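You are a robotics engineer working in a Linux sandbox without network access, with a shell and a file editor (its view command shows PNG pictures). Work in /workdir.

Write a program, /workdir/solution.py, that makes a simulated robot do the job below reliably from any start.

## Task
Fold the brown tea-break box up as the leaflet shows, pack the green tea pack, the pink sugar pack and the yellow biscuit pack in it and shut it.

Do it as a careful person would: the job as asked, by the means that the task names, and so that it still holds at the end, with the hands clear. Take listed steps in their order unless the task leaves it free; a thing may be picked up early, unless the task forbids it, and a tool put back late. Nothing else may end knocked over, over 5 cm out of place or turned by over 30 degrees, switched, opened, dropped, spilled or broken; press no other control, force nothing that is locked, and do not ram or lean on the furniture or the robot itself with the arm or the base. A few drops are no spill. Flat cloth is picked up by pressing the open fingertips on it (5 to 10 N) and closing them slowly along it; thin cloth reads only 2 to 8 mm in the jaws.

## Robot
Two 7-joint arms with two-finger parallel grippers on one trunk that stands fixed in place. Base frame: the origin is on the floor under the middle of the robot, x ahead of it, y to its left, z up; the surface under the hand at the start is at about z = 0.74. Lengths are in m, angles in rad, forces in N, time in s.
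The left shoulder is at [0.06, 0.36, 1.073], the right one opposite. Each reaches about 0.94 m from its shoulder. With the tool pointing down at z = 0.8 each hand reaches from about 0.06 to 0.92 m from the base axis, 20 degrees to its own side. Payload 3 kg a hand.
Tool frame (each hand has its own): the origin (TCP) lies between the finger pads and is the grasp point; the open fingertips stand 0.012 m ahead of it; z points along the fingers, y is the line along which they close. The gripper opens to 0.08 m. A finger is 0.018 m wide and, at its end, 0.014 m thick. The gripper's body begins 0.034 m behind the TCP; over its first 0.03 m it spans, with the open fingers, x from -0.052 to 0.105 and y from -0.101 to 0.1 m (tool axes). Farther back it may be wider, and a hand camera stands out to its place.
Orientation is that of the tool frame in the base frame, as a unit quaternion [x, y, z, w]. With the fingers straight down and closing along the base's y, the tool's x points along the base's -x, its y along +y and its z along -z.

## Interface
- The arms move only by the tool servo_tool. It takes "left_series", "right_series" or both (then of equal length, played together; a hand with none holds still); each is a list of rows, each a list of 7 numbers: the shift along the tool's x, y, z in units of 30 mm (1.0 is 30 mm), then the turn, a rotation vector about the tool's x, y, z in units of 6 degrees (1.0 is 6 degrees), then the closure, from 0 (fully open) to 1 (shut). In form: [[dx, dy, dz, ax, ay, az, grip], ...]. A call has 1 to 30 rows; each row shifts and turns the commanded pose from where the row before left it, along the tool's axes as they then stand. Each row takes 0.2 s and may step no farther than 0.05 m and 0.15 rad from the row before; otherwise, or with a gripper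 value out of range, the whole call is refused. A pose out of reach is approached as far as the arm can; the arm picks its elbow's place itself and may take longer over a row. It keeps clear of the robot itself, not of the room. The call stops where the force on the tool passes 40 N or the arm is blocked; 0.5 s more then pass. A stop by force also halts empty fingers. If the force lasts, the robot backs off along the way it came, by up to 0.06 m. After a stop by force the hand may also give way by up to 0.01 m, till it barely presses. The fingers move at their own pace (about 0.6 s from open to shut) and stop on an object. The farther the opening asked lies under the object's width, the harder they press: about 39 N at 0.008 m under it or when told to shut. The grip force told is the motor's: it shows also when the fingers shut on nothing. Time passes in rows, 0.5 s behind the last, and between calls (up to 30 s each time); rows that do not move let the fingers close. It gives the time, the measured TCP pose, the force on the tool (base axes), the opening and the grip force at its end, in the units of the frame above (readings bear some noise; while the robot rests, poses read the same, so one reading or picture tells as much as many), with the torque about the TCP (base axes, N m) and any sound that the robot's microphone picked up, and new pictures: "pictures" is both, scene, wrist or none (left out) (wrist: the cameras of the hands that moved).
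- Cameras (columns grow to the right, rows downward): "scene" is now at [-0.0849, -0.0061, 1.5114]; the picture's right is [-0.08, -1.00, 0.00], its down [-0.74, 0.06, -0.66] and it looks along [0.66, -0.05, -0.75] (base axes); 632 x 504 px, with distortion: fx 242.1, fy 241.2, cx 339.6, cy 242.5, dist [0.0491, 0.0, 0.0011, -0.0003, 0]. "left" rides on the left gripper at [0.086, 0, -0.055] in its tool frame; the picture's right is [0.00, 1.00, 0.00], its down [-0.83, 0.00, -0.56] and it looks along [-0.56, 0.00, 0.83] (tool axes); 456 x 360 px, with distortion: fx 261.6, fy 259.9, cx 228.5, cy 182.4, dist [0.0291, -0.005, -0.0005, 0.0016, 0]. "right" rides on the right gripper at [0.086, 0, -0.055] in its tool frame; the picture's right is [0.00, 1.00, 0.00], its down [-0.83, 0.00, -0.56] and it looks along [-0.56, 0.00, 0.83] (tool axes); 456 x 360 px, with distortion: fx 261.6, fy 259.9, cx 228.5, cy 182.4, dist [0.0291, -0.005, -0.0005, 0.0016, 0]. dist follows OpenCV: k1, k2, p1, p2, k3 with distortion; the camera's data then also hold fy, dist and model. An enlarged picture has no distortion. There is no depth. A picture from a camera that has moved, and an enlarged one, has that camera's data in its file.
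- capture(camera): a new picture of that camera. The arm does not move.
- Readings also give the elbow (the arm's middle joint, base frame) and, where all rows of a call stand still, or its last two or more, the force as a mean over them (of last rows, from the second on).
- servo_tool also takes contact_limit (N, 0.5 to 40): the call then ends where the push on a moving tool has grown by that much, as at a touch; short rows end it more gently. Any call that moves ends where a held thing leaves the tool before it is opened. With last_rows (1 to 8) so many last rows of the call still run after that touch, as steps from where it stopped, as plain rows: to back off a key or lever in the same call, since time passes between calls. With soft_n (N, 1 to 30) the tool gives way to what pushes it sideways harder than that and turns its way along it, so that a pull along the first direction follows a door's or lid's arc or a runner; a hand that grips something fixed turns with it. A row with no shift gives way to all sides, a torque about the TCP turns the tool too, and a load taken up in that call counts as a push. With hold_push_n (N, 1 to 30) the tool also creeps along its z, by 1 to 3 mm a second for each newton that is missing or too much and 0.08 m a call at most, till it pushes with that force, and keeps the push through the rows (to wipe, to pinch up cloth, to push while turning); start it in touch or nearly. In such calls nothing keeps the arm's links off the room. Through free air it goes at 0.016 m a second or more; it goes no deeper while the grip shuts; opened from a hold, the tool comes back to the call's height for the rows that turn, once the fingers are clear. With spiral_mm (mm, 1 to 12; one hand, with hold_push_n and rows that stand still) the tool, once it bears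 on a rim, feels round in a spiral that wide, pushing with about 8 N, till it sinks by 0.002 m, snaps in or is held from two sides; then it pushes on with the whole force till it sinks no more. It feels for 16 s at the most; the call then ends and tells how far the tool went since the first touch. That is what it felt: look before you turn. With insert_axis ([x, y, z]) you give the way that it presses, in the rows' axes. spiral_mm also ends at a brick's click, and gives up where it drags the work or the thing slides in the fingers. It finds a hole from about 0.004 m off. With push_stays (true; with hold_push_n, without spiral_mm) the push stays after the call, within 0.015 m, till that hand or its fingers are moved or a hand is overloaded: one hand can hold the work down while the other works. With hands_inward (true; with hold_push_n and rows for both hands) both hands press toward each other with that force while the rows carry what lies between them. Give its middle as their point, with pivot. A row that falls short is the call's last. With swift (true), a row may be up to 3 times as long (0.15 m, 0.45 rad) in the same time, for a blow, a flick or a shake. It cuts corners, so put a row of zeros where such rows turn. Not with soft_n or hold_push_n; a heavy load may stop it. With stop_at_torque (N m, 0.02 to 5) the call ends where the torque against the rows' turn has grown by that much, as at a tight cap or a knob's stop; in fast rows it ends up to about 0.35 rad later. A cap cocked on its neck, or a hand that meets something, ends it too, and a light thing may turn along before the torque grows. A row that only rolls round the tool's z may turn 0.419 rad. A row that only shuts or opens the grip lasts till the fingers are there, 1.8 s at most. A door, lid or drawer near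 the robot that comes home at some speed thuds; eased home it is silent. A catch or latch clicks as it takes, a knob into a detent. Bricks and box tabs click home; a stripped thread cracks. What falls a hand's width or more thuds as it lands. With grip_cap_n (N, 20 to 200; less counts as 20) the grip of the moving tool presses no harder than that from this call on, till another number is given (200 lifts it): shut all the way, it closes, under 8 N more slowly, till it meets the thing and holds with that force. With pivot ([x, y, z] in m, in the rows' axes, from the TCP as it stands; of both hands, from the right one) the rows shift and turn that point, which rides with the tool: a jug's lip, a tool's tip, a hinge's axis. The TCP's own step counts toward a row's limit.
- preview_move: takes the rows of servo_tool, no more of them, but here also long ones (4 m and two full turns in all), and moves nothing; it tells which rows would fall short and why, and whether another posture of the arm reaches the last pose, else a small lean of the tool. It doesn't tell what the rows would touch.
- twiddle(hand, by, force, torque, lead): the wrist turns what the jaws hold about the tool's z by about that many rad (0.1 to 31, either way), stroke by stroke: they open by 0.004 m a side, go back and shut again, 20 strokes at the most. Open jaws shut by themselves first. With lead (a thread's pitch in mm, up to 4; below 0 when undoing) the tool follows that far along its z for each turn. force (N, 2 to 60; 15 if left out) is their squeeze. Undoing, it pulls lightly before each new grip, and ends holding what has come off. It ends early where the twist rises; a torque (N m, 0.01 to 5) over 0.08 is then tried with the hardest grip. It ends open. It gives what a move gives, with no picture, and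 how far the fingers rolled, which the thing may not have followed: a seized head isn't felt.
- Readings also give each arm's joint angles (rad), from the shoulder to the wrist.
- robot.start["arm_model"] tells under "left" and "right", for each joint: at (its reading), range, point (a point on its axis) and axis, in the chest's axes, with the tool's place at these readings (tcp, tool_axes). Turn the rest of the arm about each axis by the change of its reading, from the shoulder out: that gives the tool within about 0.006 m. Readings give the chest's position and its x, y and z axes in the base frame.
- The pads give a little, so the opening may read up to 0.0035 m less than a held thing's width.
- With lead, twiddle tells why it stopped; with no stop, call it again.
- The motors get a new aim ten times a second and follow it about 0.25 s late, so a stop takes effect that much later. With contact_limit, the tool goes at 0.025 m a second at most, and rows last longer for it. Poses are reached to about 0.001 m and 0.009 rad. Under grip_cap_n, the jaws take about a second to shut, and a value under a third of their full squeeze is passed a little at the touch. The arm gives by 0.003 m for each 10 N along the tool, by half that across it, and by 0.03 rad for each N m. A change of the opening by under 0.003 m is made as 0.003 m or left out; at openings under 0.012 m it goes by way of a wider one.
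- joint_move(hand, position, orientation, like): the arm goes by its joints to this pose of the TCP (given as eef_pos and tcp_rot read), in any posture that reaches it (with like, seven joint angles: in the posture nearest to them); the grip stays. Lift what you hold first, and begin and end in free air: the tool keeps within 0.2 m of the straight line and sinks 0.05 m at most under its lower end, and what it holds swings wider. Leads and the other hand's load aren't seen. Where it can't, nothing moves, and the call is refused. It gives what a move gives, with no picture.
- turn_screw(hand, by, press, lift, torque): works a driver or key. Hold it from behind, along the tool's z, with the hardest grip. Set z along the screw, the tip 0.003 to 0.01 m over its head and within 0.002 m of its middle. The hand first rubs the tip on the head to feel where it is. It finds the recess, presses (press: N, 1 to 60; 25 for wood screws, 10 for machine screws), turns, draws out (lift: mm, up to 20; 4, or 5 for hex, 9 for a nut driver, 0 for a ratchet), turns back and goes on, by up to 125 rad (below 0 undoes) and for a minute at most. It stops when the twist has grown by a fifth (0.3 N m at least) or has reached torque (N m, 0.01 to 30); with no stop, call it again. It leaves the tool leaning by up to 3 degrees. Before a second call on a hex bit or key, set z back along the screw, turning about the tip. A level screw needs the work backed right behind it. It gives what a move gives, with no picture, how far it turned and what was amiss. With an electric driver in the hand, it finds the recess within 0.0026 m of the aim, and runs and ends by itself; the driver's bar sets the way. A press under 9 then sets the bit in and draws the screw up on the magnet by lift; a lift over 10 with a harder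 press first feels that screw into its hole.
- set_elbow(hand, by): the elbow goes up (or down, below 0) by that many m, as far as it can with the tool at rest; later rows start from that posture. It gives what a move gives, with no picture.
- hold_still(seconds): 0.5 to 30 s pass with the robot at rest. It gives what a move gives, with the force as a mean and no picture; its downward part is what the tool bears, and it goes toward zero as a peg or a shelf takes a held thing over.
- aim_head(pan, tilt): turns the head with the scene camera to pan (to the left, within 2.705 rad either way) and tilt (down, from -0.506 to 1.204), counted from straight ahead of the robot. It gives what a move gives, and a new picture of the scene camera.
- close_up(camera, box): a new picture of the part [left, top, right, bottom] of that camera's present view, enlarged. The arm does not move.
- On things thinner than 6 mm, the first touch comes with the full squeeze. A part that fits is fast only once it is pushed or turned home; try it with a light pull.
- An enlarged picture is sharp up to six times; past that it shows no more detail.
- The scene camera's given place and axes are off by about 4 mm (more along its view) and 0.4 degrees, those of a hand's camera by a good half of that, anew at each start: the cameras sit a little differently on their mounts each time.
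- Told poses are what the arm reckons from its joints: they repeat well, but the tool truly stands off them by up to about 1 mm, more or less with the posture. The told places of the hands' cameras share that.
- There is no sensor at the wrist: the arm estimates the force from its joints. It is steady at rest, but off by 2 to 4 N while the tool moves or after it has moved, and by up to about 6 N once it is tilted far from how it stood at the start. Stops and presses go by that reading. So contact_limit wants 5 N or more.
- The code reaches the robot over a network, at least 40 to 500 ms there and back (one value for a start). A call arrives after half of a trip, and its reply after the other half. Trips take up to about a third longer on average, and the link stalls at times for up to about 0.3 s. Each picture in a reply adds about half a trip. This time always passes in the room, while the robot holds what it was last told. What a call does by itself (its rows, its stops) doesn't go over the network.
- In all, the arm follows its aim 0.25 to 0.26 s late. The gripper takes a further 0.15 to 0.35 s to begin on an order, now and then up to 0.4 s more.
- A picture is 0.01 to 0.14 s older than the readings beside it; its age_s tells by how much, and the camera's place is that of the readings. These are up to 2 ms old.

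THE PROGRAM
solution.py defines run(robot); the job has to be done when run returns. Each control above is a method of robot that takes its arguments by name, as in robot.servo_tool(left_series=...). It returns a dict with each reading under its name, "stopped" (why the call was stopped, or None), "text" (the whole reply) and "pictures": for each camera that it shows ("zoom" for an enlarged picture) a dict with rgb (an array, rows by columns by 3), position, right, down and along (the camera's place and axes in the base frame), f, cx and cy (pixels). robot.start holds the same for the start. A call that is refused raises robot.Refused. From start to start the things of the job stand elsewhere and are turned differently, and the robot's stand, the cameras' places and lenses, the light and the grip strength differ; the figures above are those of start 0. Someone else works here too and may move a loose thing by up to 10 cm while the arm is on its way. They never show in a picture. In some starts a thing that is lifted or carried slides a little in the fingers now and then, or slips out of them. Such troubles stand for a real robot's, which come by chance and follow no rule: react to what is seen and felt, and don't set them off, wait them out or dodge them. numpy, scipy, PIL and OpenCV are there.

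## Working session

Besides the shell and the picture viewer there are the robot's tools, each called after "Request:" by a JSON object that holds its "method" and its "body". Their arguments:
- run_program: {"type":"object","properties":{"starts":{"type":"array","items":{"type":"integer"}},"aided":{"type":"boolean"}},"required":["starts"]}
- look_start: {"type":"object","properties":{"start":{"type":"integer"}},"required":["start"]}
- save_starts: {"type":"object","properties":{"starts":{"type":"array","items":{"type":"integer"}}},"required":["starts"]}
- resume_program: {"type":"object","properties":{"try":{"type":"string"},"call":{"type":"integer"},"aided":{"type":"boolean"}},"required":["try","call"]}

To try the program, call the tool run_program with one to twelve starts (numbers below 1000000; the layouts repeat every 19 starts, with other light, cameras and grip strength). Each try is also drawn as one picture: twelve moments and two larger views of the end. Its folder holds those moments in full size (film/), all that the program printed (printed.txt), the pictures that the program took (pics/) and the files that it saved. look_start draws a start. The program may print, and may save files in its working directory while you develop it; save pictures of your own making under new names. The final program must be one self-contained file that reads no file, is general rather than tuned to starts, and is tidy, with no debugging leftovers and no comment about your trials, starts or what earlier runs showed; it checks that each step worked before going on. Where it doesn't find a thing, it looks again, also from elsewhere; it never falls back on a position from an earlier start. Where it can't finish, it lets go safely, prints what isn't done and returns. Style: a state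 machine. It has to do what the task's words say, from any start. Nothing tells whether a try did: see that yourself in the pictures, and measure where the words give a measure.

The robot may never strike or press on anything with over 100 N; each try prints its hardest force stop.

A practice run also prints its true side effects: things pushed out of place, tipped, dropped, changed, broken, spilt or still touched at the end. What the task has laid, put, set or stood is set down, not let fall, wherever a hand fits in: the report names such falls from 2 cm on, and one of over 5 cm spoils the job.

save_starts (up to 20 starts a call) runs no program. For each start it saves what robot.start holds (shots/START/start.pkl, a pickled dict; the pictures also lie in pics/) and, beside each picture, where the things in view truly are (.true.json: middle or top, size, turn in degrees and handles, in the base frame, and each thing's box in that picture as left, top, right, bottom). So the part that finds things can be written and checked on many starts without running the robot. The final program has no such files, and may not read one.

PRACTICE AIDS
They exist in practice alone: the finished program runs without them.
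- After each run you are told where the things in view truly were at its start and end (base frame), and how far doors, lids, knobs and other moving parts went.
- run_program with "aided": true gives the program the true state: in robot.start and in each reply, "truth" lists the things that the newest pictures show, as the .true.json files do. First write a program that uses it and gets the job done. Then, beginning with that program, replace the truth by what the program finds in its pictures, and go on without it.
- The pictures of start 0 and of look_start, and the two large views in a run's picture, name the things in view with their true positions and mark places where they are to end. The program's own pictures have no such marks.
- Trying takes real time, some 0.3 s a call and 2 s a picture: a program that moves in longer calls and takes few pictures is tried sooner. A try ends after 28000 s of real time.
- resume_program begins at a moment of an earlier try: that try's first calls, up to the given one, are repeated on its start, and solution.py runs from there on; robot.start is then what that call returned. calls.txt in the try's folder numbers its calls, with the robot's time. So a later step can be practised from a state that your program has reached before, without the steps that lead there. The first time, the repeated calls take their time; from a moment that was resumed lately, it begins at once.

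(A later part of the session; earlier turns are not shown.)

View /workdir/runs/002_start0/pics/001_zoom.png

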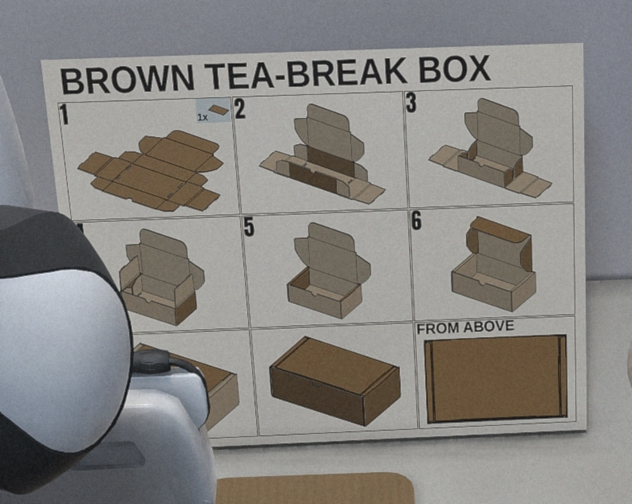

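View /workdir/runs/002_start0/pics/002_zoom.png

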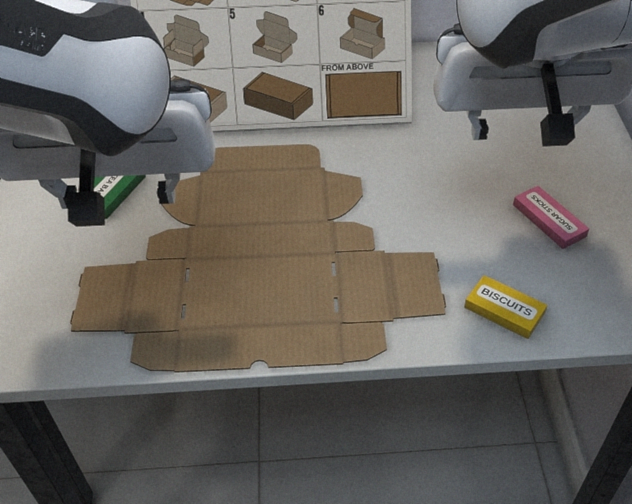

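View /workdir/runs/002_start0/film.png

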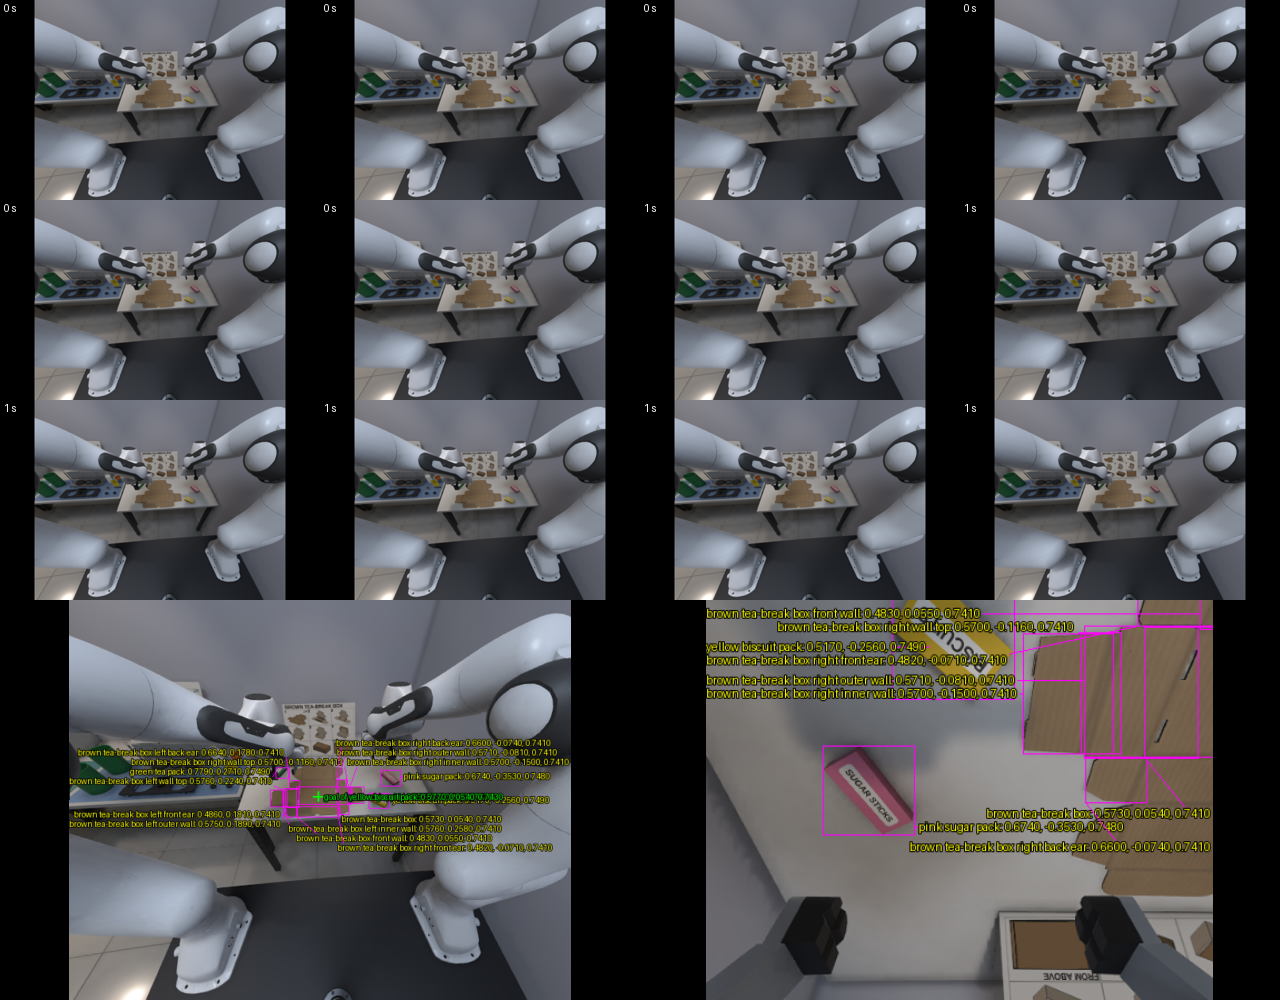

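```bash
cd /workdir; cat > /tmp/a.py <<'EOF'
import json, pickle, numpy as np
from PIL import Image
ims=[]
for s in range(19):
    T={}
    for c in ['scene','left','right']:
        for t in json.load(open(f'shots/{s}/pics/000_{c}.true.json'))['things']:
            T[t['name']]=t
    st=pickle.load(open(f'shots/{s}/start.pkl','rb'))
    print(s, st['left_eef_pos'], st['right_eef_pos'], st['chest position'], st['head pan, tilt'], st['pictures']['scene']['position'],st['pictures']['scene']['f'],st['pictures']['left']['f'], st['pictures']['left']['rgb'].shape, st['pictures']['scene']['rgb'].shape)
    for n,t in T.items():
        if 'size' in t: print('   ',n,t.get('centre',t.get('top')),t['size'],t['yaw'])
    print('    parts', len([n for n in T if 'size' not in T[n]]), set(n for n in T if 'size' not in T[n] and ('lid' in n or 'back wall' in n or 'flap' in n)))
    p=st['pictures']['scene']
    ims.append(Image.fromarray(p['rgb']))
W=Image.new('RGB',(5*400,4*300))
for i,im in enumerate(ims):
    W.paste(im.crop((190,110,490,335)).resize((400,300),Image.LANCZOS),((i%5)*400,(i//5)*300))
W.save('/tmp/all.png')
EOF
python3 /tmp/a.py
```

```text
0 [0.4925, 0.1739, 0.9935] [0.5773, -0.2507, 0.9863] [-0.0001, 0.0001, 1.0729] [-0.077, 0.843] [-0.0849 -0.0061  1.5114] 242.1 261.6 (360, 456, 3) (504, 632, 3)
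    brown tea-break box [0.573, 0.054, 0.741] [0.206, 0.118, 0.003] -91.0
    green tea pack [0.779, 0.271, 0.749] [0.1, 0.056, 0.018] 152.0
    brown tea-break box inside [0.577, 0.054, 0.743] [0.162, 0.091] -91.0
    pink sugar pack [0.674, -0.353, 0.748] [0.105, 0.045, 0.017] 28.0
    yellow biscuit pack [0.517, -0.256, 0.749] [0.09, 0.05, 0.018] -128.0
    parts 11 set()
1 [0.5426, 0.1403, 1.0616] [0.6295, -0.2788, 0.9888] [-0.0001, -0.0001, 1.0731] [-0.056, 0.846] [-0.0849 -0.0044  1.5113] 328.6 261.6 (360, 456, 3) (504, 632, 3)
    brown tea-break box [0.456, 0.022, 0.741] [0.206, 0.118, 0.003] -88.0
    green tea pack [0.764, 0.262, 0.749] [0.1, 0.056, 0.018] 165.0
    brown tea-break box inside [0.46, 0.022, 0.743] [0.162, 0.091] -88.0
    pink sugar pack [0.527, -0.311, 0.748] [0.105, 0.045, 0.017] -104.0
    yellow biscuit pack [0.62, -0.225, 0.749] [0.09, 0.05, 0.018] 92.0
    parts 11 {'brown tea-break box left lid wing', 'brown tea-break box back wall', 'brown tea-break box right lid wing'}
2 [0.6615, 0.1194, 0.9778] [0.4459, -0.3205, 1.0028] [0.0, 0.0002, 1.0729] [-0.058, 0.833] [-0.0842 -0.0046  1.5123] 249.4 261.6 (360, 456, 3) (504, 632, 3)
    brown tea-break box [0.526, -0.035, 0.741] [0.206, 0.118, 0.003] 116.0
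    green tea pack [0.789, 0.237, 0.749] [0.1, 0.056, 0.018] 81.0
    brown tea-break box inside [0.522, -0.037, 0.743] [0.162, 0.091] 116.0
    pink sugar pack [0.643, -0.342, 0.748] [0.105, 0.045, 0.017] 58.0
    yellow biscuit pack [0.472, -0.311, 0.749] [0.09, 0.05, 0.018] 63.0
    parts 11 {'brown tea-break box left lid wing'}
3 [0.4082, 0.0426, 1.0539] [0.4081, -0.3483, 1.0106] [0.0, -0.0, 1.0729] [-0.223, 0.92] [-0.0907 -0.0167  1.5056] 296.8 261.6 (360, 456, 3) (504, 632, 3)
    brown tea-break box [0.419, -0.13, 0.741] [0.206, 0.118, 0.003] -73.0
    green tea pack [0.444, 0.196, 0.749] [0.1, 0.056, 0.018] -1.0
    brown tea-break box inside [0.423, -0.129, 0.743] [0.162, 0.091] -73.0
    pink sugar pack [0.538, -0.447, 0.748] [0.105, 0.045, 0.017] 158.0
    yellow biscuit pack [0.374, -0.449, 0.749] [0.09, 0.05, 0.018] 27.0
    parts 11 set()
4 [0.6447, 0.1585, 1.0108] [0.4311, -0.3473, 1.0303] [0.0001, -0.0001, 1.073] [-0.049, 0.939] [-0.0898 -0.0036  1.5039] 241.8 261.6 (360, 456, 3) (504, 632, 3)
    brown tea-break box [0.442, -0.062, 0.741] [0.206, 0.118, 0.003] -64.0
    green tea pack [0.605, 0.24, 0.749] [0.1, 0.056, 0.018] 82.0
    brown tea-break box inside [0.446, -0.061, 0.743] [0.162, 0.091] -64.0
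    pink sugar pack [0.526, -0.414, 0.748] [0.105, 0.045, 0.017] 31.0
    yellow biscuit pack [0.403, -0.355, 0.749] [0.09, 0.05, 0.018] -42.0
    cup sign [0.616, 0.465, 0.795] [0.06, 0.004, 0.11] -90.0
    parts 10 {'brown tea-break box left lid wing', 'brown tea-break box lid', 'brown tea-break box right lid wing', 'brown tea-break box tuck flap', 'brown tea-break box back wall'}
5 [0.5786, 0.2326, 1.0529] [0.5296, -0.2735, 1.0277] [0.0001, -0.0, 1.0731] [-0.035, 0.902] [-0.0879 -0.0027  1.5069] 241.9 261.6 (360, 456, 3) (504, 632, 3)
    brown tea-break box [0.421, -0.01, 0.741] [0.206, 0.118, 0.003] -57.0
    green tea pack [0.688, 0.282, 0.749] [0.1, 0.056, 0.018] 126.0
    brown tea-break box inside [0.425, -0.007, 0.743] [0.162, 0.091] -57.0
    pink sugar pack [0.599, -0.285, 0.748] [0.105, 0.045, 0.017] 155.0
    yellow biscuit pack [0.361, -0.294, 0.749] [0.09, 0.05, 0.018] -59.0
    cup sign [0.616, 0.465, 0.795] [0.06, 0.004, 0.11] -90.0
    parts 10 {'brown tea-break box left lid wing', 'brown tea-break box lid', 'brown tea-break box back wall', 'brown tea-break box tuck flap'}
6 [0.6224, 0.2076, 1.0353] [0.5493, -0.2652, 0.9753] [0.0, -0.0002, 1.073] [-0.082, 0.908] [-0.0884 -0.0062  1.5065] 268.1 261.6 (360, 456, 3) (504, 632, 3)
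    brown tea-break box [0.394, -0.004, 0.741] [0.206, 0.118, 0.003] -85.0
    green tea pack [0.71, 0.245, 0.749] [0.1, 0.056, 0.018] -83.0
    brown tea-break box inside [0.398, -0.004, 0.743] [0.162, 0.091] -85.0
    pink sugar pack [0.711, -0.276, 0.748] [0.105, 0.045, 0.017] 158.0
    yellow biscuit pack [0.508, -0.4, 0.749] [0.09, 0.05, 0.018] 91.0
    box leaflet [0.866, 0.053, 0.873] [0.42, 0.193, 0.265] -93.0
    parts 10 {'brown tea-break box left lid wing', 'brown tea-break box lid', 'brown tea-break box tuck flap', 'brown tea-break box right lid wing'}
7 [0.4795, 0.0733, 1.0131] [0.4176, -0.3406, 1.0653] [-0.0, 0.0001, 1.0731] [-0.26, 0.941] [-0.0925 -0.0191  1.504 ] 275.8 261.6 (360, 456, 3) (504, 632, 3)
    brown tea-break box [0.403, -0.092, 0.741] [0.206, 0.118, 0.003] -91.0
    green tea pack [0.505, 0.258, 0.749] [0.1, 0.056, 0.018] 9.0
    brown tea-break box inside [0.407, -0.092, 0.743] [0.162, 0.091] -91.0
    pink sugar pack [0.535, -0.331, 0.748] [0.105, 0.045, 0.017] -88.0
    yellow biscuit pack [0.377, -0.51, 0.749] [0.09, 0.05, 0.018] -22.0
    parts 11 {'brown tea-break box left lid wing', 'brown tea-break box lid', 'brown tea-break box back wall'}
8 [0.542, 0.0119, 0.9847] [0.4458, -0.4104, 1.0673] [0.0, 0.0002, 1.0729] [-0.279, 0.906] [-0.0909 -0.021   1.5066] 297.1 261.6 (360, 456, 3) (504, 632, 3)
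    brown tea-break box [0.397, -0.17, 0.741] [0.206, 0.118, 0.003] -88.0
    green tea pack [0.555, 0.179, 0.749] [0.1, 0.056, 0.018] -20.0
    brown tea-break box inside [0.401, -0.17, 0.743] [0.162, 0.091] -88.0
    pink sugar pack [0.61, -0.404, 0.748] [0.105, 0.045, 0.017] -106.0
    yellow biscuit pack [0.432, -0.49, 0.749] [0.09, 0.05, 0.018] -113.0
    parts 11 {'brown tea-break box left lid wing', 'brown tea-break box lid', 'brown tea-break box back wall', 'brown tea-break box tuck flap'}
9 [0.5197, 0.2325, 1.0676] [0.5044, -0.2443, 1.0569] [0.0001, -0.0001, 1.0729] [-0.024, 0.878] [-0.0865 -0.0019  1.5088] 273.9 261.6 (360, 456, 3) (504, 632, 3)
    brown tea-break box [0.465, 0.035, 0.741] [0.206, 0.118, 0.003] -118.0
    green tea pack [0.514, 0.337, 0.749] [0.1, 0.056, 0.018] 45.0
    brown tea-break box inside [0.468, 0.033, 0.743] [0.162, 0.091] -118.0
    pink sugar pack [0.681, -0.283, 0.748] [0.105, 0.045, 0.017] 160.0
    yellow biscuit pack [0.434, -0.363, 0.749] [0.09, 0.05, 0.018] 32.0
    parts 11 {'brown tea-break box right lid wing'}
10 [0.5295, 0.195, 1.0338] [0.5624, -0.3234, 1.0157] [0.0, -0.0001, 1.0732] [-0.068, 0.824] [-0.0839 -0.0056  1.513 ] 262.0 261.6 (360, 456, 3) (504, 632, 3)
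    brown tea-break box [0.559, -0.005, 0.741] [0.206, 0.118, 0.003] -91.0
    green tea pack [0.782, 0.238, 0.749] [0.1, 0.056, 0.018] -105.0
    brown tea-break box inside [0.563, -0.005, 0.743] [0.162, 0.091] -91.0
    pink sugar pack [0.757, -0.319, 0.748] [0.105, 0.045, 0.017] -133.0
    yellow biscuit pack [0.626, -0.339, 0.749] [0.09, 0.05, 0.018] -69.0
    parts 11 set()
11 [0.4073, 0.0517, 1.0705] [0.4346, -0.3042, 1.0151] [0.0001, 0.0001, 1.0731] [-0.084, 0.901] [-0.088  -0.0064  1.507 ] 235.6 261.6 (360, 456, 3) (504, 632, 3)
    brown tea-break box [0.51, -0.074, 0.741] [0.206, 0.118, 0.003] -72.0
    green tea pack [0.558, 0.268, 0.749] [0.1, 0.056, 0.018] -17.0
    brown tea-break box inside [0.514, -0.072, 0.743] [0.162, 0.091] -72.0
    pink sugar pack [0.596, -0.395, 0.748] [0.105, 0.045, 0.017] -33.0
    yellow biscuit pack [0.424, -0.356, 0.749] [0.09, 0.05, 0.018] -88.0
    parts 11 set()
12 [0.516, 0.0281, 0.9794] [0.4736, -0.4197, 1.0187] [-0.0001, -0.0001, 1.0732] [-0.243, 0.929] [-0.0915 -0.0179  1.5048] 270.7 261.6 (360, 456, 3) (504, 632, 3)
    brown tea-break box [0.427, -0.145, 0.741] [0.206, 0.118, 0.003] -127.0
    green tea pack [0.666, 0.224, 0.749] [0.1, 0.056, 0.018] 97.0
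    brown tea-break box inside [0.43, -0.147, 0.743] [0.162, 0.091] -127.0
    pink sugar pack [0.526, -0.462, 0.748] [0.105, 0.045, 0.017] 160.0
    yellow biscuit pack [0.399, -0.417, 0.749] [0.09, 0.05, 0.018] 112.0
    parts 11 {'brown tea-break box left lid wing', 'brown tea-break box lid', 'brown tea-break box back wall', 'brown tea-break box right lid wing'}
13 [0.5447, 0.1767, 1.0514] [0.4456, -0.2642, 1.0523] [0.0001, -0.0, 1.073] [-0.04, 0.89] [-0.0872 -0.003   1.5079] 294.7 261.6 (360, 456, 3) (504, 632, 3)
    brown tea-break box [0.435, 0.0, 0.741] [0.206, 0.118, 0.003] -61.0
    green tea pack [0.575, 0.346, 0.749] [0.1, 0.056, 0.018] 166.0
    brown tea-break box inside [0.439, 0.002, 0.743] [0.162, 0.091] -61.0
    pink sugar pack [0.736, -0.255, 0.748] [0.105, 0.045, 0.017] -8.0
    yellow biscuit pack [0.498, -0.413, 0.749] [0.09, 0.05, 0.018] -154.0
    parts 11 {'brown tea-break box left lid wing', 'brown tea-break box lid', 'brown tea-break box back wall', 'brown tea-break box tuck flap'}
14 [0.6431, 0.2574, 1.0398] [0.5802, -0.2875, 1.0674] [0.0003, 0.0001, 1.073] [-0.164, 0.929] [-0.0904 -0.0122  1.5049] 300.3 261.6 (360, 456, 3) (504, 632, 3)
    brown tea-break box [0.418, 0.055, 0.741] [0.206, 0.118, 0.003] -85.0
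    green tea pack [0.668, 0.279, 0.749] [0.1, 0.056, 0.018] 6.0
    brown tea-break box inside [0.422, 0.055, 0.743] [0.162, 0.091] -85.0
    pink sugar pack [0.383, -0.297, 0.748] [0.105, 0.045, 0.017] -133.0
    yellow biscuit pack [0.415, -0.468, 0.749] [0.09, 0.05, 0.018] 91.0
    cup sign [0.616, 0.465, 0.795] [0.06, 0.004, 0.11] -90.0
    drain funnel [0.715, 0.465, 0.778] [0.058, 0.058, 0.07] -90.0
    thumb nut [0.525, 0.47, 0.747] [0.03, 0.03, 0.015] -90.0
    parts 8 {'brown tea-break box left lid wing', 'brown tea-break box lid', 'brown tea-break box back wall', 'brown tea-break box tuck flap'}
15 [0.5899, 0.2122, 1.0237] [0.553, -0.2531, 1.065] [-0.0, -0.0001, 1.073] [-0.157, 0.915] [-0.0895 -0.0119  1.5059] 236.2 261.6 (360, 456, 3) (504, 632, 3)
    brown tea-break box [0.461, 0.006, 0.741] [0.206, 0.118, 0.003] -99.0
    green tea pack [0.719, 0.225, 0.749] [0.1, 0.056, 0.018] -133.0
    brown tea-break box inside [0.464, 0.005, 0.743] [0.162, 0.091] -99.0
    pink sugar pack [0.602, -0.294, 0.748] [0.105, 0.045, 0.017] 31.0
    yellow biscuit pack [0.426, -0.328, 0.749] [0.09, 0.05, 0.018] -164.0
    parts 11 {'brown tea-break box left lid wing', 'brown tea-break box back wall', 'brown tea-break box right lid wing'}
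16 [0.4831, 0.0453, 1.0385] [0.4153, -0.3748, 1.0274] [-0.0, -0.0001, 1.0728] [-0.019, 0.953] [-9.0800e-02 -1.4000e-03  1.5031e+00] 338.1 261.6 (360, 456, 3) (504, 632, 3)
    brown tea-break box [0.512, -0.163, 0.741] [0.206, 0.118, 0.003] 42.0
    green tea pack [0.652, 0.211, 0.749] [0.1, 0.056, 0.018] -67.0
    brown tea-break box inside [0.509, -0.16, 0.743] [0.162, 0.091] 42.0
    pink sugar pack [0.743, -0.332, 0.748] [0.105, 0.045, 0.017] -61.0
    yellow biscuit pack [0.517, -0.418, 0.749] [0.09, 0.05, 0.018] 47.0
    parts 11 {'brown tea-break box lid', 'brown tea-break box back wall', 'brown tea-break box right lid wing', 'brown tea-break box tuck flap'}
17 [0.5719, 0.185, 1.0408] [0.5817, -0.2304, 1.0289] [0.0001, -0.0002, 1.0729] [0.14, 1.11] [-0.1016  0.0087  1.4924] 296.8 261.6 (360, 456, 3) (504, 632, 3)
    brown tea-break box [0.382, 0.026, 0.741] [0.206, 0.118, 0.003] -92.0
    green tea pack [0.502, 0.293, 0.749] [0.1, 0.056, 0.018] -153.0
    brown tea-break box inside [0.386, 0.026, 0.743] [0.162, 0.091] -92.0
    pink sugar pack [0.486, -0.276, 0.748] [0.105, 0.045, 0.017] -145.0
    yellow biscuit pack [0.618, -0.251, 0.749] [0.09, 0.05, 0.018] -9.0
    box leaflet [0.817, -0.066, 0.873] [0.42, 0.193, 0.265] -91.0
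    parts 10 {'brown tea-break box left lid wing', 'brown tea-break box lid', 'brown tea-break box right lid wing', 'brown tea-break box tuck flap', 'brown tea-break box back wall'}
18 [0.5537, 0.1334, 1.0528] [0.469, -0.2264, 1.0409] [0.0001, -0.0002, 1.0731] [-0.007, 0.826] [-8.370e-02 -6.000e-04  1.513e+00] 303.0 261.6 (360, 456, 3) (504, 632, 3)
    brown tea-break box [0.567, 0.023, 0.741] [0.206, 0.118, 0.003] -106.0
    green tea pack [0.753, 0.263, 0.749] [0.1, 0.056, 0.018] -86.0
    brown tea-break box inside [0.571, 0.022, 0.743] [0.162, 0.091] -106.0
    pink sugar pack [0.767, -0.322, 0.748] [0.105, 0.045, 0.017] 16.0
    yellow biscuit pack [0.54, -0.338, 0.749] [0.09, 0.05, 0.018] 170.0
    parts 11 set()
```

View /tmp/all.png

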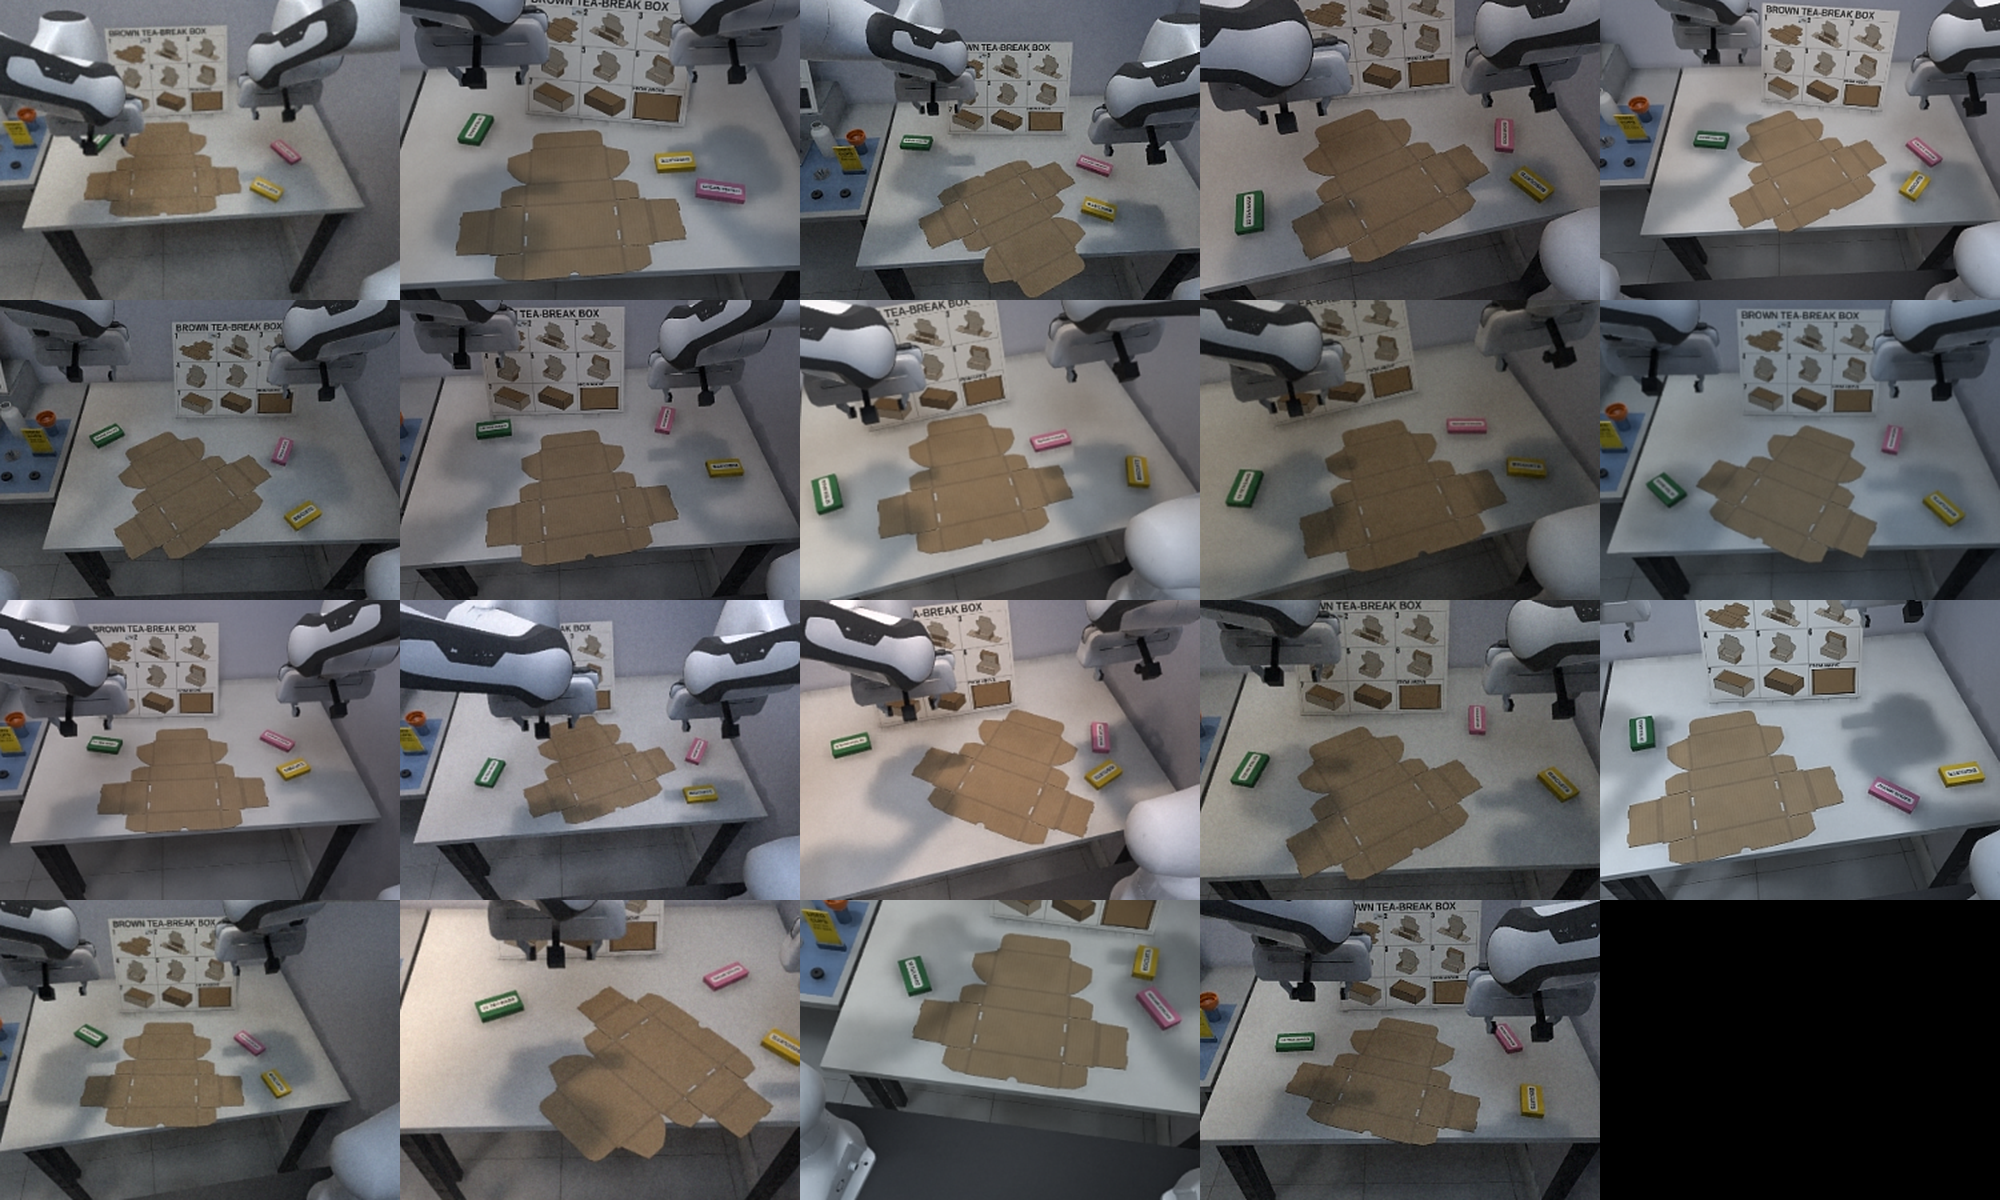

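```bash
cd /workdir; cat > /tmp/a.py <<'EOF'
import json, pickle, numpy as np
from collections import defaultdict
D=defaultdict(list)
for s in range(19):
    T={}
    for c in ['scene','left','right']:
        for t in json.load(open(f'shots/{s}/pics/000_{c}.true.json'))['things']:
            T[t['name']]=t
    b=T['brown tea-break box']; c=np.array(b['centre'])
    # refine yaw with left/right pairs
    ya=np.radians(b['yaw'])
    best=[]
    for n in T:
        if 'left' in n and n.replace('left','right') in T:
            for k in ['centre','pivot']:
                d=np.array(T[n.replace('left','right')][k])-np.array(T[n][k]); best.append(d[:2])
    d=np.sum(best,0); ya=np.arctan2(d[1],d[0])
    R=np.array([[np.cos(ya),-np.sin(ya),0],[np.sin(ya),np.cos(ya),0],[0,0,1]])
    for n,t in T.items():
        if 'pivot' in t:
            D[n].append(np.r_[R.T@(np.array(t['centre'])-c),R.T@(np.array(t['pivot'])-c),R.T@np.array(t['axis']), R.T@(np.array(t['handles'][0])-c) if 'handles' in t else np.zeros(3), np.array(t['shut_open'])/1000])
np.set_printoptions(precision=1,suppress=True,linewidth=200)
for n in sorted(D): print(n[20:].ljust(18),len(D[n]),np.mean(D[n],0)*1000)
EOF
python3 /tmp/a.py
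cat > lib.py <<'EOF'
import numpy as np, time, pickle
from scipy.spatial.transform import Rotation as Rot, Slerp
def T(name, r):
    for t in r.get('truth', []):
        if t['name'].endswith(name): return t
EOF
cat > solution.py <<'EOF'
import numpy as np, os, sys, time
def run(robot):
    print(os.getcwd(), os.listdir('.'), __file__ if '__file__' in globals() else None)
    try:
        print(os.listdir('/workdir'))
    except Exception as e: print(e)
    t=time.time()
    r=robot.servo_tool(left_series=[[0,0.5,0,0,0,0,1]]*10, right_series=[[0,-0.2,0,0,0,0,1]]*10)
    print(time.time()-t, r['text'], r.keys())
    t=time.time()
    r=robot.servo_tool(left_series=[[0,0,0,0,0,0,1]]*30)
    print(time.time()-t, r['t'], r.get('truth'))
    t=time.time()
    r = robot.close_up(camera='scene', box=[262,122,368,206])
    print(time.time()-t)
    r=robot.hold_still(seconds=0.5)
    print(r['text'], r.get('truth'))
    r=robot.preview_move(left_series=[[-20,0,0,0,0,0,1]])
    print(r['text'], r.keys())
EOF
```

```text
back wall          11 [  -0.1   90.6    0.     0.    58.9    0.  1000.4   -0.1    0.     0.     0.     0.    90.     0. ]
front wall         8 [  -0.1  -90.4    0.     0.   -59.1    0.  -999.3    0.4    0.     0.     0.     0.    90.     0. ]
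left back ear      18 [-126.1   89.     0.   -99.9   91.2    0.    -0.3 1000.3    0.  -146.8   85.1    0.    90.     0. ]
left front ear     11 [-126.4  -89.3    0.   -99.9  -91.4    0.     0.5  999.7    0.  -146.9  -85.4    0.    90.     0. ]
left inner wall    15 [-204.3   -0.     0.  -173.2    0.     0.    -0.3 1000.2    0.  -227.4   -0.1    0.    90.     0. ]
left lid wing      12 [-115.2  180.2    0.   -92.   177.9    0.    -0.7 1000.9    0.  -138.   192.1    0.    90.     0. ]
left outer wall    15 [-135.1   -0.2    0.  -103.4   -0.3    0.     0.2 1000.     0.     0.     0.     0.    90.     0. ]
left wall top      16 [-169.9   -0.1    0.  -166.4   -0.     0.    -0.1 1000.3    0.     0.     0.     0.    90.     0. ]
lid                10 [   0.1  179.3    0.     0.   121.9    0.  1000.5    0.1    0.     0.     0.     0.    90.     0. ]
right back ear     13 [ 126.1   89.2    0.    99.8   91.1    0.    -0.6 -999.9    0.   146.9   85.1    0.    90.     0. ]
right front ear    10 [  126.2   -89.2     0.    100.1   -91.2     0.     -0.8 -1000.1     0.    146.9   -85.2     0.     90.      0. ]
right inner wall   16 [  204.2     0.1     0.    173.1    -0.1     0.      0.3 -1000.5     0.    227.5    -0.      0.     90.      0. ]
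right lid wing     8 [  115.2   180.      0.     91.9   177.6     0.      0.2 -1000.      0.    138.3   191.8     0.     90.      0. ]
right outer wall   15 [  135.     -0.1     0.    103.3    -0.      0.     -0.2 -1000.      0.      0.      0.      0.     90.      0. ]
right wall top     16 [  170.      0.      0.    166.3    -0.1     0.     -0.3 -1000.1     0.      0.      0.      0.     90.      0. ]
tuck flap          8 [   0.1  264.6    0.    -0.   236.5    0.  1000.8    0.3    0.     0.   284.6    0.    90.     0. ]
```

Request:
{"method": "run_program", "body": {"starts": [1], "aided": true}}

```text
start 1: the program ran to its end; ended at 11 s after 5 calls; force stops 0; side effects: none; picture: runs/003_start1/film.png
truly, at the start (base frame, m): brown tea-break box middle [0.456, 0.022, 0.741], turned -88.0 degrees; green tea pack middle [0.764, 0.262, 0.749], turned 165.0 degrees; brown tea-break box inside top [0.46, 0.022, 0.743], turned -88.0 degrees; pink sugar pack middle [0.527, -0.311, 0.748], turned -104.0 degrees; yellow biscuit pack middle [0.62, -0.225, 0.749], turned 92.0 degrees; brown tea-break box right lid wing middle [0.639, -0.088, 0.741], turned to 0.0 degrees (shut 90.0, open 0.0); brown tea-break box right inner wall middle [0.462, -0.182, 0.741], turned to 0.0 degrees (shut 90.0, open 0.0); brown tea-break box right back ear middle [0.549, -0.102, 0.741], turned to 0.0 degrees (shut 90.0, open 0.0); brown tea-break box left back ear middle [0.541, 0.15, 0.741], turned to 0.0 degrees (shut 90.0, open 0.0); brown tea-break box right wall top middle [0.461, -0.148, 0.741], turned to 0.0 degrees (shut 90.0, open 0.0); brown tea-break box left lid wing middle [0.633, 0.142, 0.741], turned to 0.0 degrees (shut 90.0, open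 0.0); brown tea-break box left outer wall middle [0.452, 0.157, 0.741], turned to -0.0 degrees (shut 90.0, open 0.0); brown tea-break box left wall top middle [0.451, 0.191, 0.741], turned to 0.0 degrees (shut 90.0, open 0.0); brown tea-break box back wall middle [0.547, 0.024, 0.741], turned to -0.0 degrees (shut 90.0, open 0.0); brown tea-break box right outer wall middle [0.46, -0.113, 0.741], turned to -0.0 degrees (shut 90.0, open 0.0); brown tea-break box left inner wall middle [0.45, 0.226, 0.741], turned to 0.0 degrees (shut 90.0, open 0.0)
truly, at the end (base frame, m): brown tea-break box middle [0.456, 0.022, 0.741], turned -88.0 degrees; green tea pack middle [0.764, 0.262, 0.749], turned 165.0 degrees; brown tea-break box inside top [0.46, 0.022, 0.743], turned -88.0 degrees; pink sugar pack middle [0.527, -0.311, 0.748], turned -104.0 degrees; yellow biscuit pack middle [0.62, -0.225, 0.749], turned 92.0 degrees; brown tea-break box right inner wall middle [0.462, -0.182, 0.741], turned to 0.0 degrees (shut 90.0, open 0.0); brown tea-break box left inner wall middle [0.45, 0.226, 0.741], turned to 0.0 degrees (shut 90.0, open 0.0); brown tea-break box left wall top middle [0.451, 0.191, 0.741], turned to 0.0 degrees (shut 90.0, open 0.0); brown tea-break box left back ear middle [0.541, 0.15, 0.741], turned to 0.0 degrees (shut 90.0, open 0.0); brown tea-break box right back ear middle [0.549, -0.102, 0.741], turned to 0.0 degrees (shut 90.0, open 0.0); brown tea-break box right lid wing middle [0.639, -0.088, 0.741], turned to 0.0 degrees (shut 90.0, open 0.0); brown tea-break box right wall top middle [0.461, -0.148, 0.741], turned to 0.0 degrees (shut 90.0, open 0.0); brown tea-break box left outer wall middle [0.452, 0.157, 0.741], turned to -0.0 degrees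 (shut 90.0, open 0.0); brown tea-break box left lid wing middle [0.633, 0.142, 0.741], turned to 0.0 degrees (shut 90.0, open 0.0); cup sign middle [0.666, 0.515, 0.795], turned -90.0 degrees; brown tea-break box right outer wall middle [0.46, -0.113, 0.741], turned to -0.0 degrees (shut 90.0, open 0.0)
truly, parts that move: brown tea-break box right lid wing turns from 90 (shut) to 0 (open) degrees: 0 at the start, 0 to 0 on the way, 0 at the end; brown tea-break box right inner wall turns from 90 (shut) to 0 (open) degrees: 0 at the start, 0 to 0 on the way, 0 at the end; brown tea-break box right back ear turns from 90 (shut) to 0 (open) degrees: 0 at the start, 0 to 0 on the way, 0 at the end; brown tea-break box left back ear turns from 90 (shut) to 0 (open) degrees: 0 at the start, 0 to 0 on the way, 0 at the end; brown tea-break box right wall top turns from 90 (shut) to 0 (open) degrees: 0 at the start, 0 to 0 on the way, 0 at the end; brown tea-break box left lid wing turns from 90 (shut) to 0 (open) degrees: 0 at the start, 0 to 0 on the way, 0 at the end; brown tea-break box left outer wall turns from 90 (shut) to 0 (open) degrees: -0 at the start, -0 to -0 on the way, -0 at the end; brown tea-break box left wall top turns from 90 (shut) to 0 (open) degrees: 0 at the start, 0 to 0 on the way, 0 at the end
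tre': [0.462, -0.182, 0.741], 'handles': [[0.463, -0.206, 0.741]], 'moves': 'turns', 'axis': [-1.0, -0.03, 0.0], 'pivot': [0.461, -0.151, 0.741], 'now': 0.0, 'shut_open': [90.0, 0.0]}, {'name': 'brown tea-break box left inner wall', 'centre': [0.45, 0.226, 0.741], 'handles': [[0.449, 0.249, 0.741]], 'moves': 'turns', 'axis': [1.0, 0.03, 0.0], 'pivot': [0.451, 0.195, 0.741], 'now': 0.0, 'shut_open': [90.0, 0.0]}, {'name': 'brown tea-break box left wall top', 'centre': [0.451, 0.191, 0.741], 'moves': 'turns', 'axis': [1.0, 0.03, 0.0], 'pivot': [0.451, 0.188, 0.741], 'now': 0.0, 'shut_open': [90.0, 0.0]}, {'name': 'brown tea-break box left back ear', 'centre': [0.541, 0.15, 0.741], 'handles': [[0.537, 0.171, 0.741]], 'moves': 'turns', 'axis': [1.0, 0.03, 0.0], 'pivot': [0.544, 0.124, 0.741], 'now': 0.0, 'shut_open': [90.0, 0.0]}, {'name': 'brown tea-break box right back ear', 'centre': [0.549, -0.102, 0.741], 'handles': [[0.546, -0.123, 0.741]], 'moves': 'turns', 'axis': [-1.0, -0.03, 0.0], 'pivot': [0.55, -0.076, 0.741], 'now': 0.0, 'shut_open': [90.0, 0.0]}, {'name': 'brown tea-break box right lid wing', 'centre': [0.639, -0.088, 0.741], 'handles': [[0.652, -0.111, 0.741]], 'moves': 'turns', 'axis': [-1.0, -0.03, 0.0], 'pivot': [0.636, -0.065, 0.741], 'now': 0.0, 'shut_open': [90.0, 0.0]}, {'name': 'brown tea-break box right wall top', 'centre': [0.461, -0.148, 0.741], 'moves': 'turns', 'axis': [-1.0, -0.03, 0.0], 'pivot': [0.461, -0.145, 0.741], 'now': 0.0, 'shut_open': [90.0, 0.0]}, {'name': 'brown tea-break box left outer wall', 'centre': [0.452, 0.157, 0.741], 'moves': 'turns', 'axis': [1.0, 0.03, 0.0], 'pivot': [0.453, 0.125, 0.741], 'now': -0.0, 'shut_open': [90.0, 0.0]}, {'name': 'brown tea-break box left lid wing', 'centre': [0.633, 0.142, 0.741], 'handles': [[0.644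, 0.165, 0.741]], 'moves': 'turns', 'axis': [1.0, 0.03, 0.0], 'pivot': [0.631, 0.119, 0.741], 'now': 0.0, 'shut_open': [90.0, 0.0]}, {'name': 'cup sign', 'centre': [0.666, 0.515, 0.795], 'size': [0.06, 0.004, 0.11], 'yaw': -90.0, 'tilt': 1, 'foot_top_z': [0.74, 0.85]}, {'name': 'brown tea-break box right outer wall', 'centre': [0.46, -0.113, 0.741], 'moves': 'turns', 'axis': [-1.0, -0.03, 0.0], 'pivot': [0.459, -0.082, 0.741], 'now': -0.0, 'shut_open': [90.0, 0.0]}]
left hand would fall short: row 1 (row 1: the arm is stretched; short by 0.305 m and 0.0 rad; no clear posture reaches the last pose from here) dict_keys(['stopped', 'text', 'left hand would fall short', 'truth', 'pictures'])
```

```bash
cd /workdir; cut -c1-900 runs/003_start1/printed.txt; cat runs/003_start1/calls.txt
```

```text
/workdir/runs/003_start1 ['.link', 'solution.py', 'printed.txt', 'pics'] solution.py
['shots', 'solution.py', 'lib.py', 'pics', 'start0', 'runs']
2.571847915649414 t: 2.6
left_eef_pos: [0.5419, 0.29, 1.0614]
left_tcp_rot: [0.001, 1.0, -0.001, 0.001]
left_wrist_force: [-2.7, -1.1, 0.2]
left_wrist_torque: [0.0, -0.3, 0.09]
left_finger_gap: 0.0
left_grip_force: 22.0
left_joint angles: [0.185, -0.169, -0.04, 2.288, -0.007, 1.021, 0.148]
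left_elbow: [0.088, 0.3578, 1.3978]
right_eef_pos: [0.6288, -0.3387, 0.9888]
right_tcp_rot: [0.0, 1.0, 0.001, 0.0]
right_wrist_force: [-0.7, 0.2, -0.6]
right_wrist_torque: [-0.24, -0.18, -0.14]
right_finger_gap: 0.0
right_grip_force: 19.3
right_joint angles: [0.009, 0.155, 0.028, 2.093, -0.003, 0.894, 0.04]
right_elbow: [0.19, -0.3559, 1.3718]
left joints allow a turn about the tool's z of: [3.84, -1.92]
right joints allow a turn about the tool's z of: [2.094, -3.665]
chest position: [-0.0001, -0.0001, 1.0731]
chest axes: [[1.0, 0.0, 0.0], [0.0, 1.0, 0.0], [0.0, 0.0, 1.0]]
head pan, tilt: [-0.056, 0.846] dict_keys(['stopped', 'text', 't', 'left_eef_pos', 'left_tcp_rot', 'left_wrist_force', 'left_wrist_torque', 'left_finger_gap', 'left_grip_force', 'left_joint angles', 'left_elbow', 'right_eef_pos', 'right_tcp_rot', 'right_wrist_force', 'right_wrist_torque', 'right_finger_gap', 'right_grip_force', 'right_joint angles', 'right_elbow', "left joints allow a turn about the tool's z of", "right joints allow a turn about the tool's z of", 'chest position', 'chest axes', 'head pan, tilt', 'truth', 'pictures'])
4.87531852722168 9.2 [{'name': 'brown tea-break box', 'centre': [0.456, 0.022, 0.741], 'size': [0.206, 0.118, 0.003], 'yaw': -88.0, 'tilt': 0, 'foot_top_z': [0.74, 0.743]}, {'name': 'green tea pack', 'centre': [0.764, 0.262, 0.749], 'size': [0.1, 0.056, 0.018], 'yaw': 165.0, 'tilt': 0, 'foot_top_z': [0.74, 0.758]}, {'name': 'brown tea-break box inside', 'top': [0.46, 0.022, 0.743], 'size': [0.162, 0.091], 'yaw': -88.0}, {'name': 'pink sugar pack', 'centre': [0.527, -0.311, 0.748], 'size': [0.105, 0.045, 0.017], 'yaw': -104.0, 'tilt': 0, 'foot_top_z': [0.74, 0.757]}, {'name': 'yellow biscuit pack', 'centre': [0.62, -0.225, 0.749], 'size': [0.09, 0.05, 0.018], 'yaw': 92.0, 'tilt':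 0, 'foot_top_z': [0.74, 0.758]}, {'name': 'brown tea-break box right inner wall', 'centre': [0.462, -0.182, 0.741], 'handles': [[0.463, -0.206, 0.741]], 'moves': 'turns', 'axis': [-1.0, -0.03, 0.0], 'pivot': [0.4
1.953160047531128
t: 10.4
left_eef_pos: [0.542, 0.2899, 1.0615]
left_tcp_rot: [0.001, 1.0, 0.0, 0.0]
left_wrist_force: [-2.6, -1.1, 0.3]
left_mean force: [-2.63, -1.02, 0.32]
left_wrist_torque: [0.02, -0.28, 0.09]
left_finger_gap: 0.0
left_grip_force: 22.2
left_joint angles: [0.187, -0.168, -0.04, 2.288, -0.009, 1.021, 0.15]
left_elbow: [0.088, 0.3578, 1.3978]
right_eef_pos: [0.6289, -0.3386, 0.9889]
right_tcp_rot: [0.0, 1.0, 0.001, 0.0]
right_wrist_force: [-0.7, 0.2, -0.6]
right_mean force: [-0.68, 0.08, -0.58]
right_wrist_torque: [-0.23, -0.2, -0.16]
right_finger_gap: 0.0
right_grip_force: 19.6
right_joint angles: [0.009, 0.155, 0.028, 2.093, -0.003, 0.894, 0.04]
right_elbow: [0.19, -0.3559, 1.3718]
chest position: [-0.0001, -0.0001, 1.0731]
chest axes: [[1.0, 0.0, 0.0], [0.0, 1.0, 0.0], [0.0, 0.0, 1.0]]
head pan, tilt: [-0.056, 0.846] [{'name': 'brown tea-break box', 'centre': [0.456, 0.022, 0.741], 'size': [0.206, 0.118, 0.003], 'yaw': -88.0, 'tilt': 0, 'foot_top_z': [0.74, 0.743]}, {'name': 'green tea pack', 'centre': [0.764, 0.262, 0.749], 'size': [0.1, 0.056, 0.018], 'yaw': 165.0, 'tilt': 0, 'foot_top_z': [0.74, 0.758]}, {'name': 'brown tea-break box inside', 'top': [0.46, 0.022, 0.743], 'size': [0.162, 0.091], 'yaw': -88.0}, {'name': 'pink sugar pack', 'centre': [0.527, -0.311, 0.748], 'size': [0.105, 0.045, 0.017], 'yaw': -104.0, 'tilt': 0, 'foot_top_z': [0.74, 0.757]}, {'name': 'yellow biscuit pack', 'centre': [0.62, -0.225, 0.749], 'size': [0.09, 0.05, 0.018], 'yaw': 92.0, 'tilt': 0, 'foot_top_z': [0.74, 0.758]}, {'name': 'brown tea-break box right inner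 wall', 'centre': [0.462, -0.182, 0.741], 'handles': [[0.463, -0.206, 0.741]], 'moves': 'turns', 'axis': [-1.0, -0.03, 0.0], 'p
left hand would fall short: row 1 (row 1: the arm is stretched; short by 0.305 m and 0.0 rad; no clear posture reaches the last pose from here) dict_keys(['stopped', 'text', 'left hand would fall short', 'truth', 'pictures'])
1 2.6 s servo_tool
2 9.2 s servo_tool
3 9.3 s close_up
4 10.4 s hold_still
5 10.5 s preview_move
```

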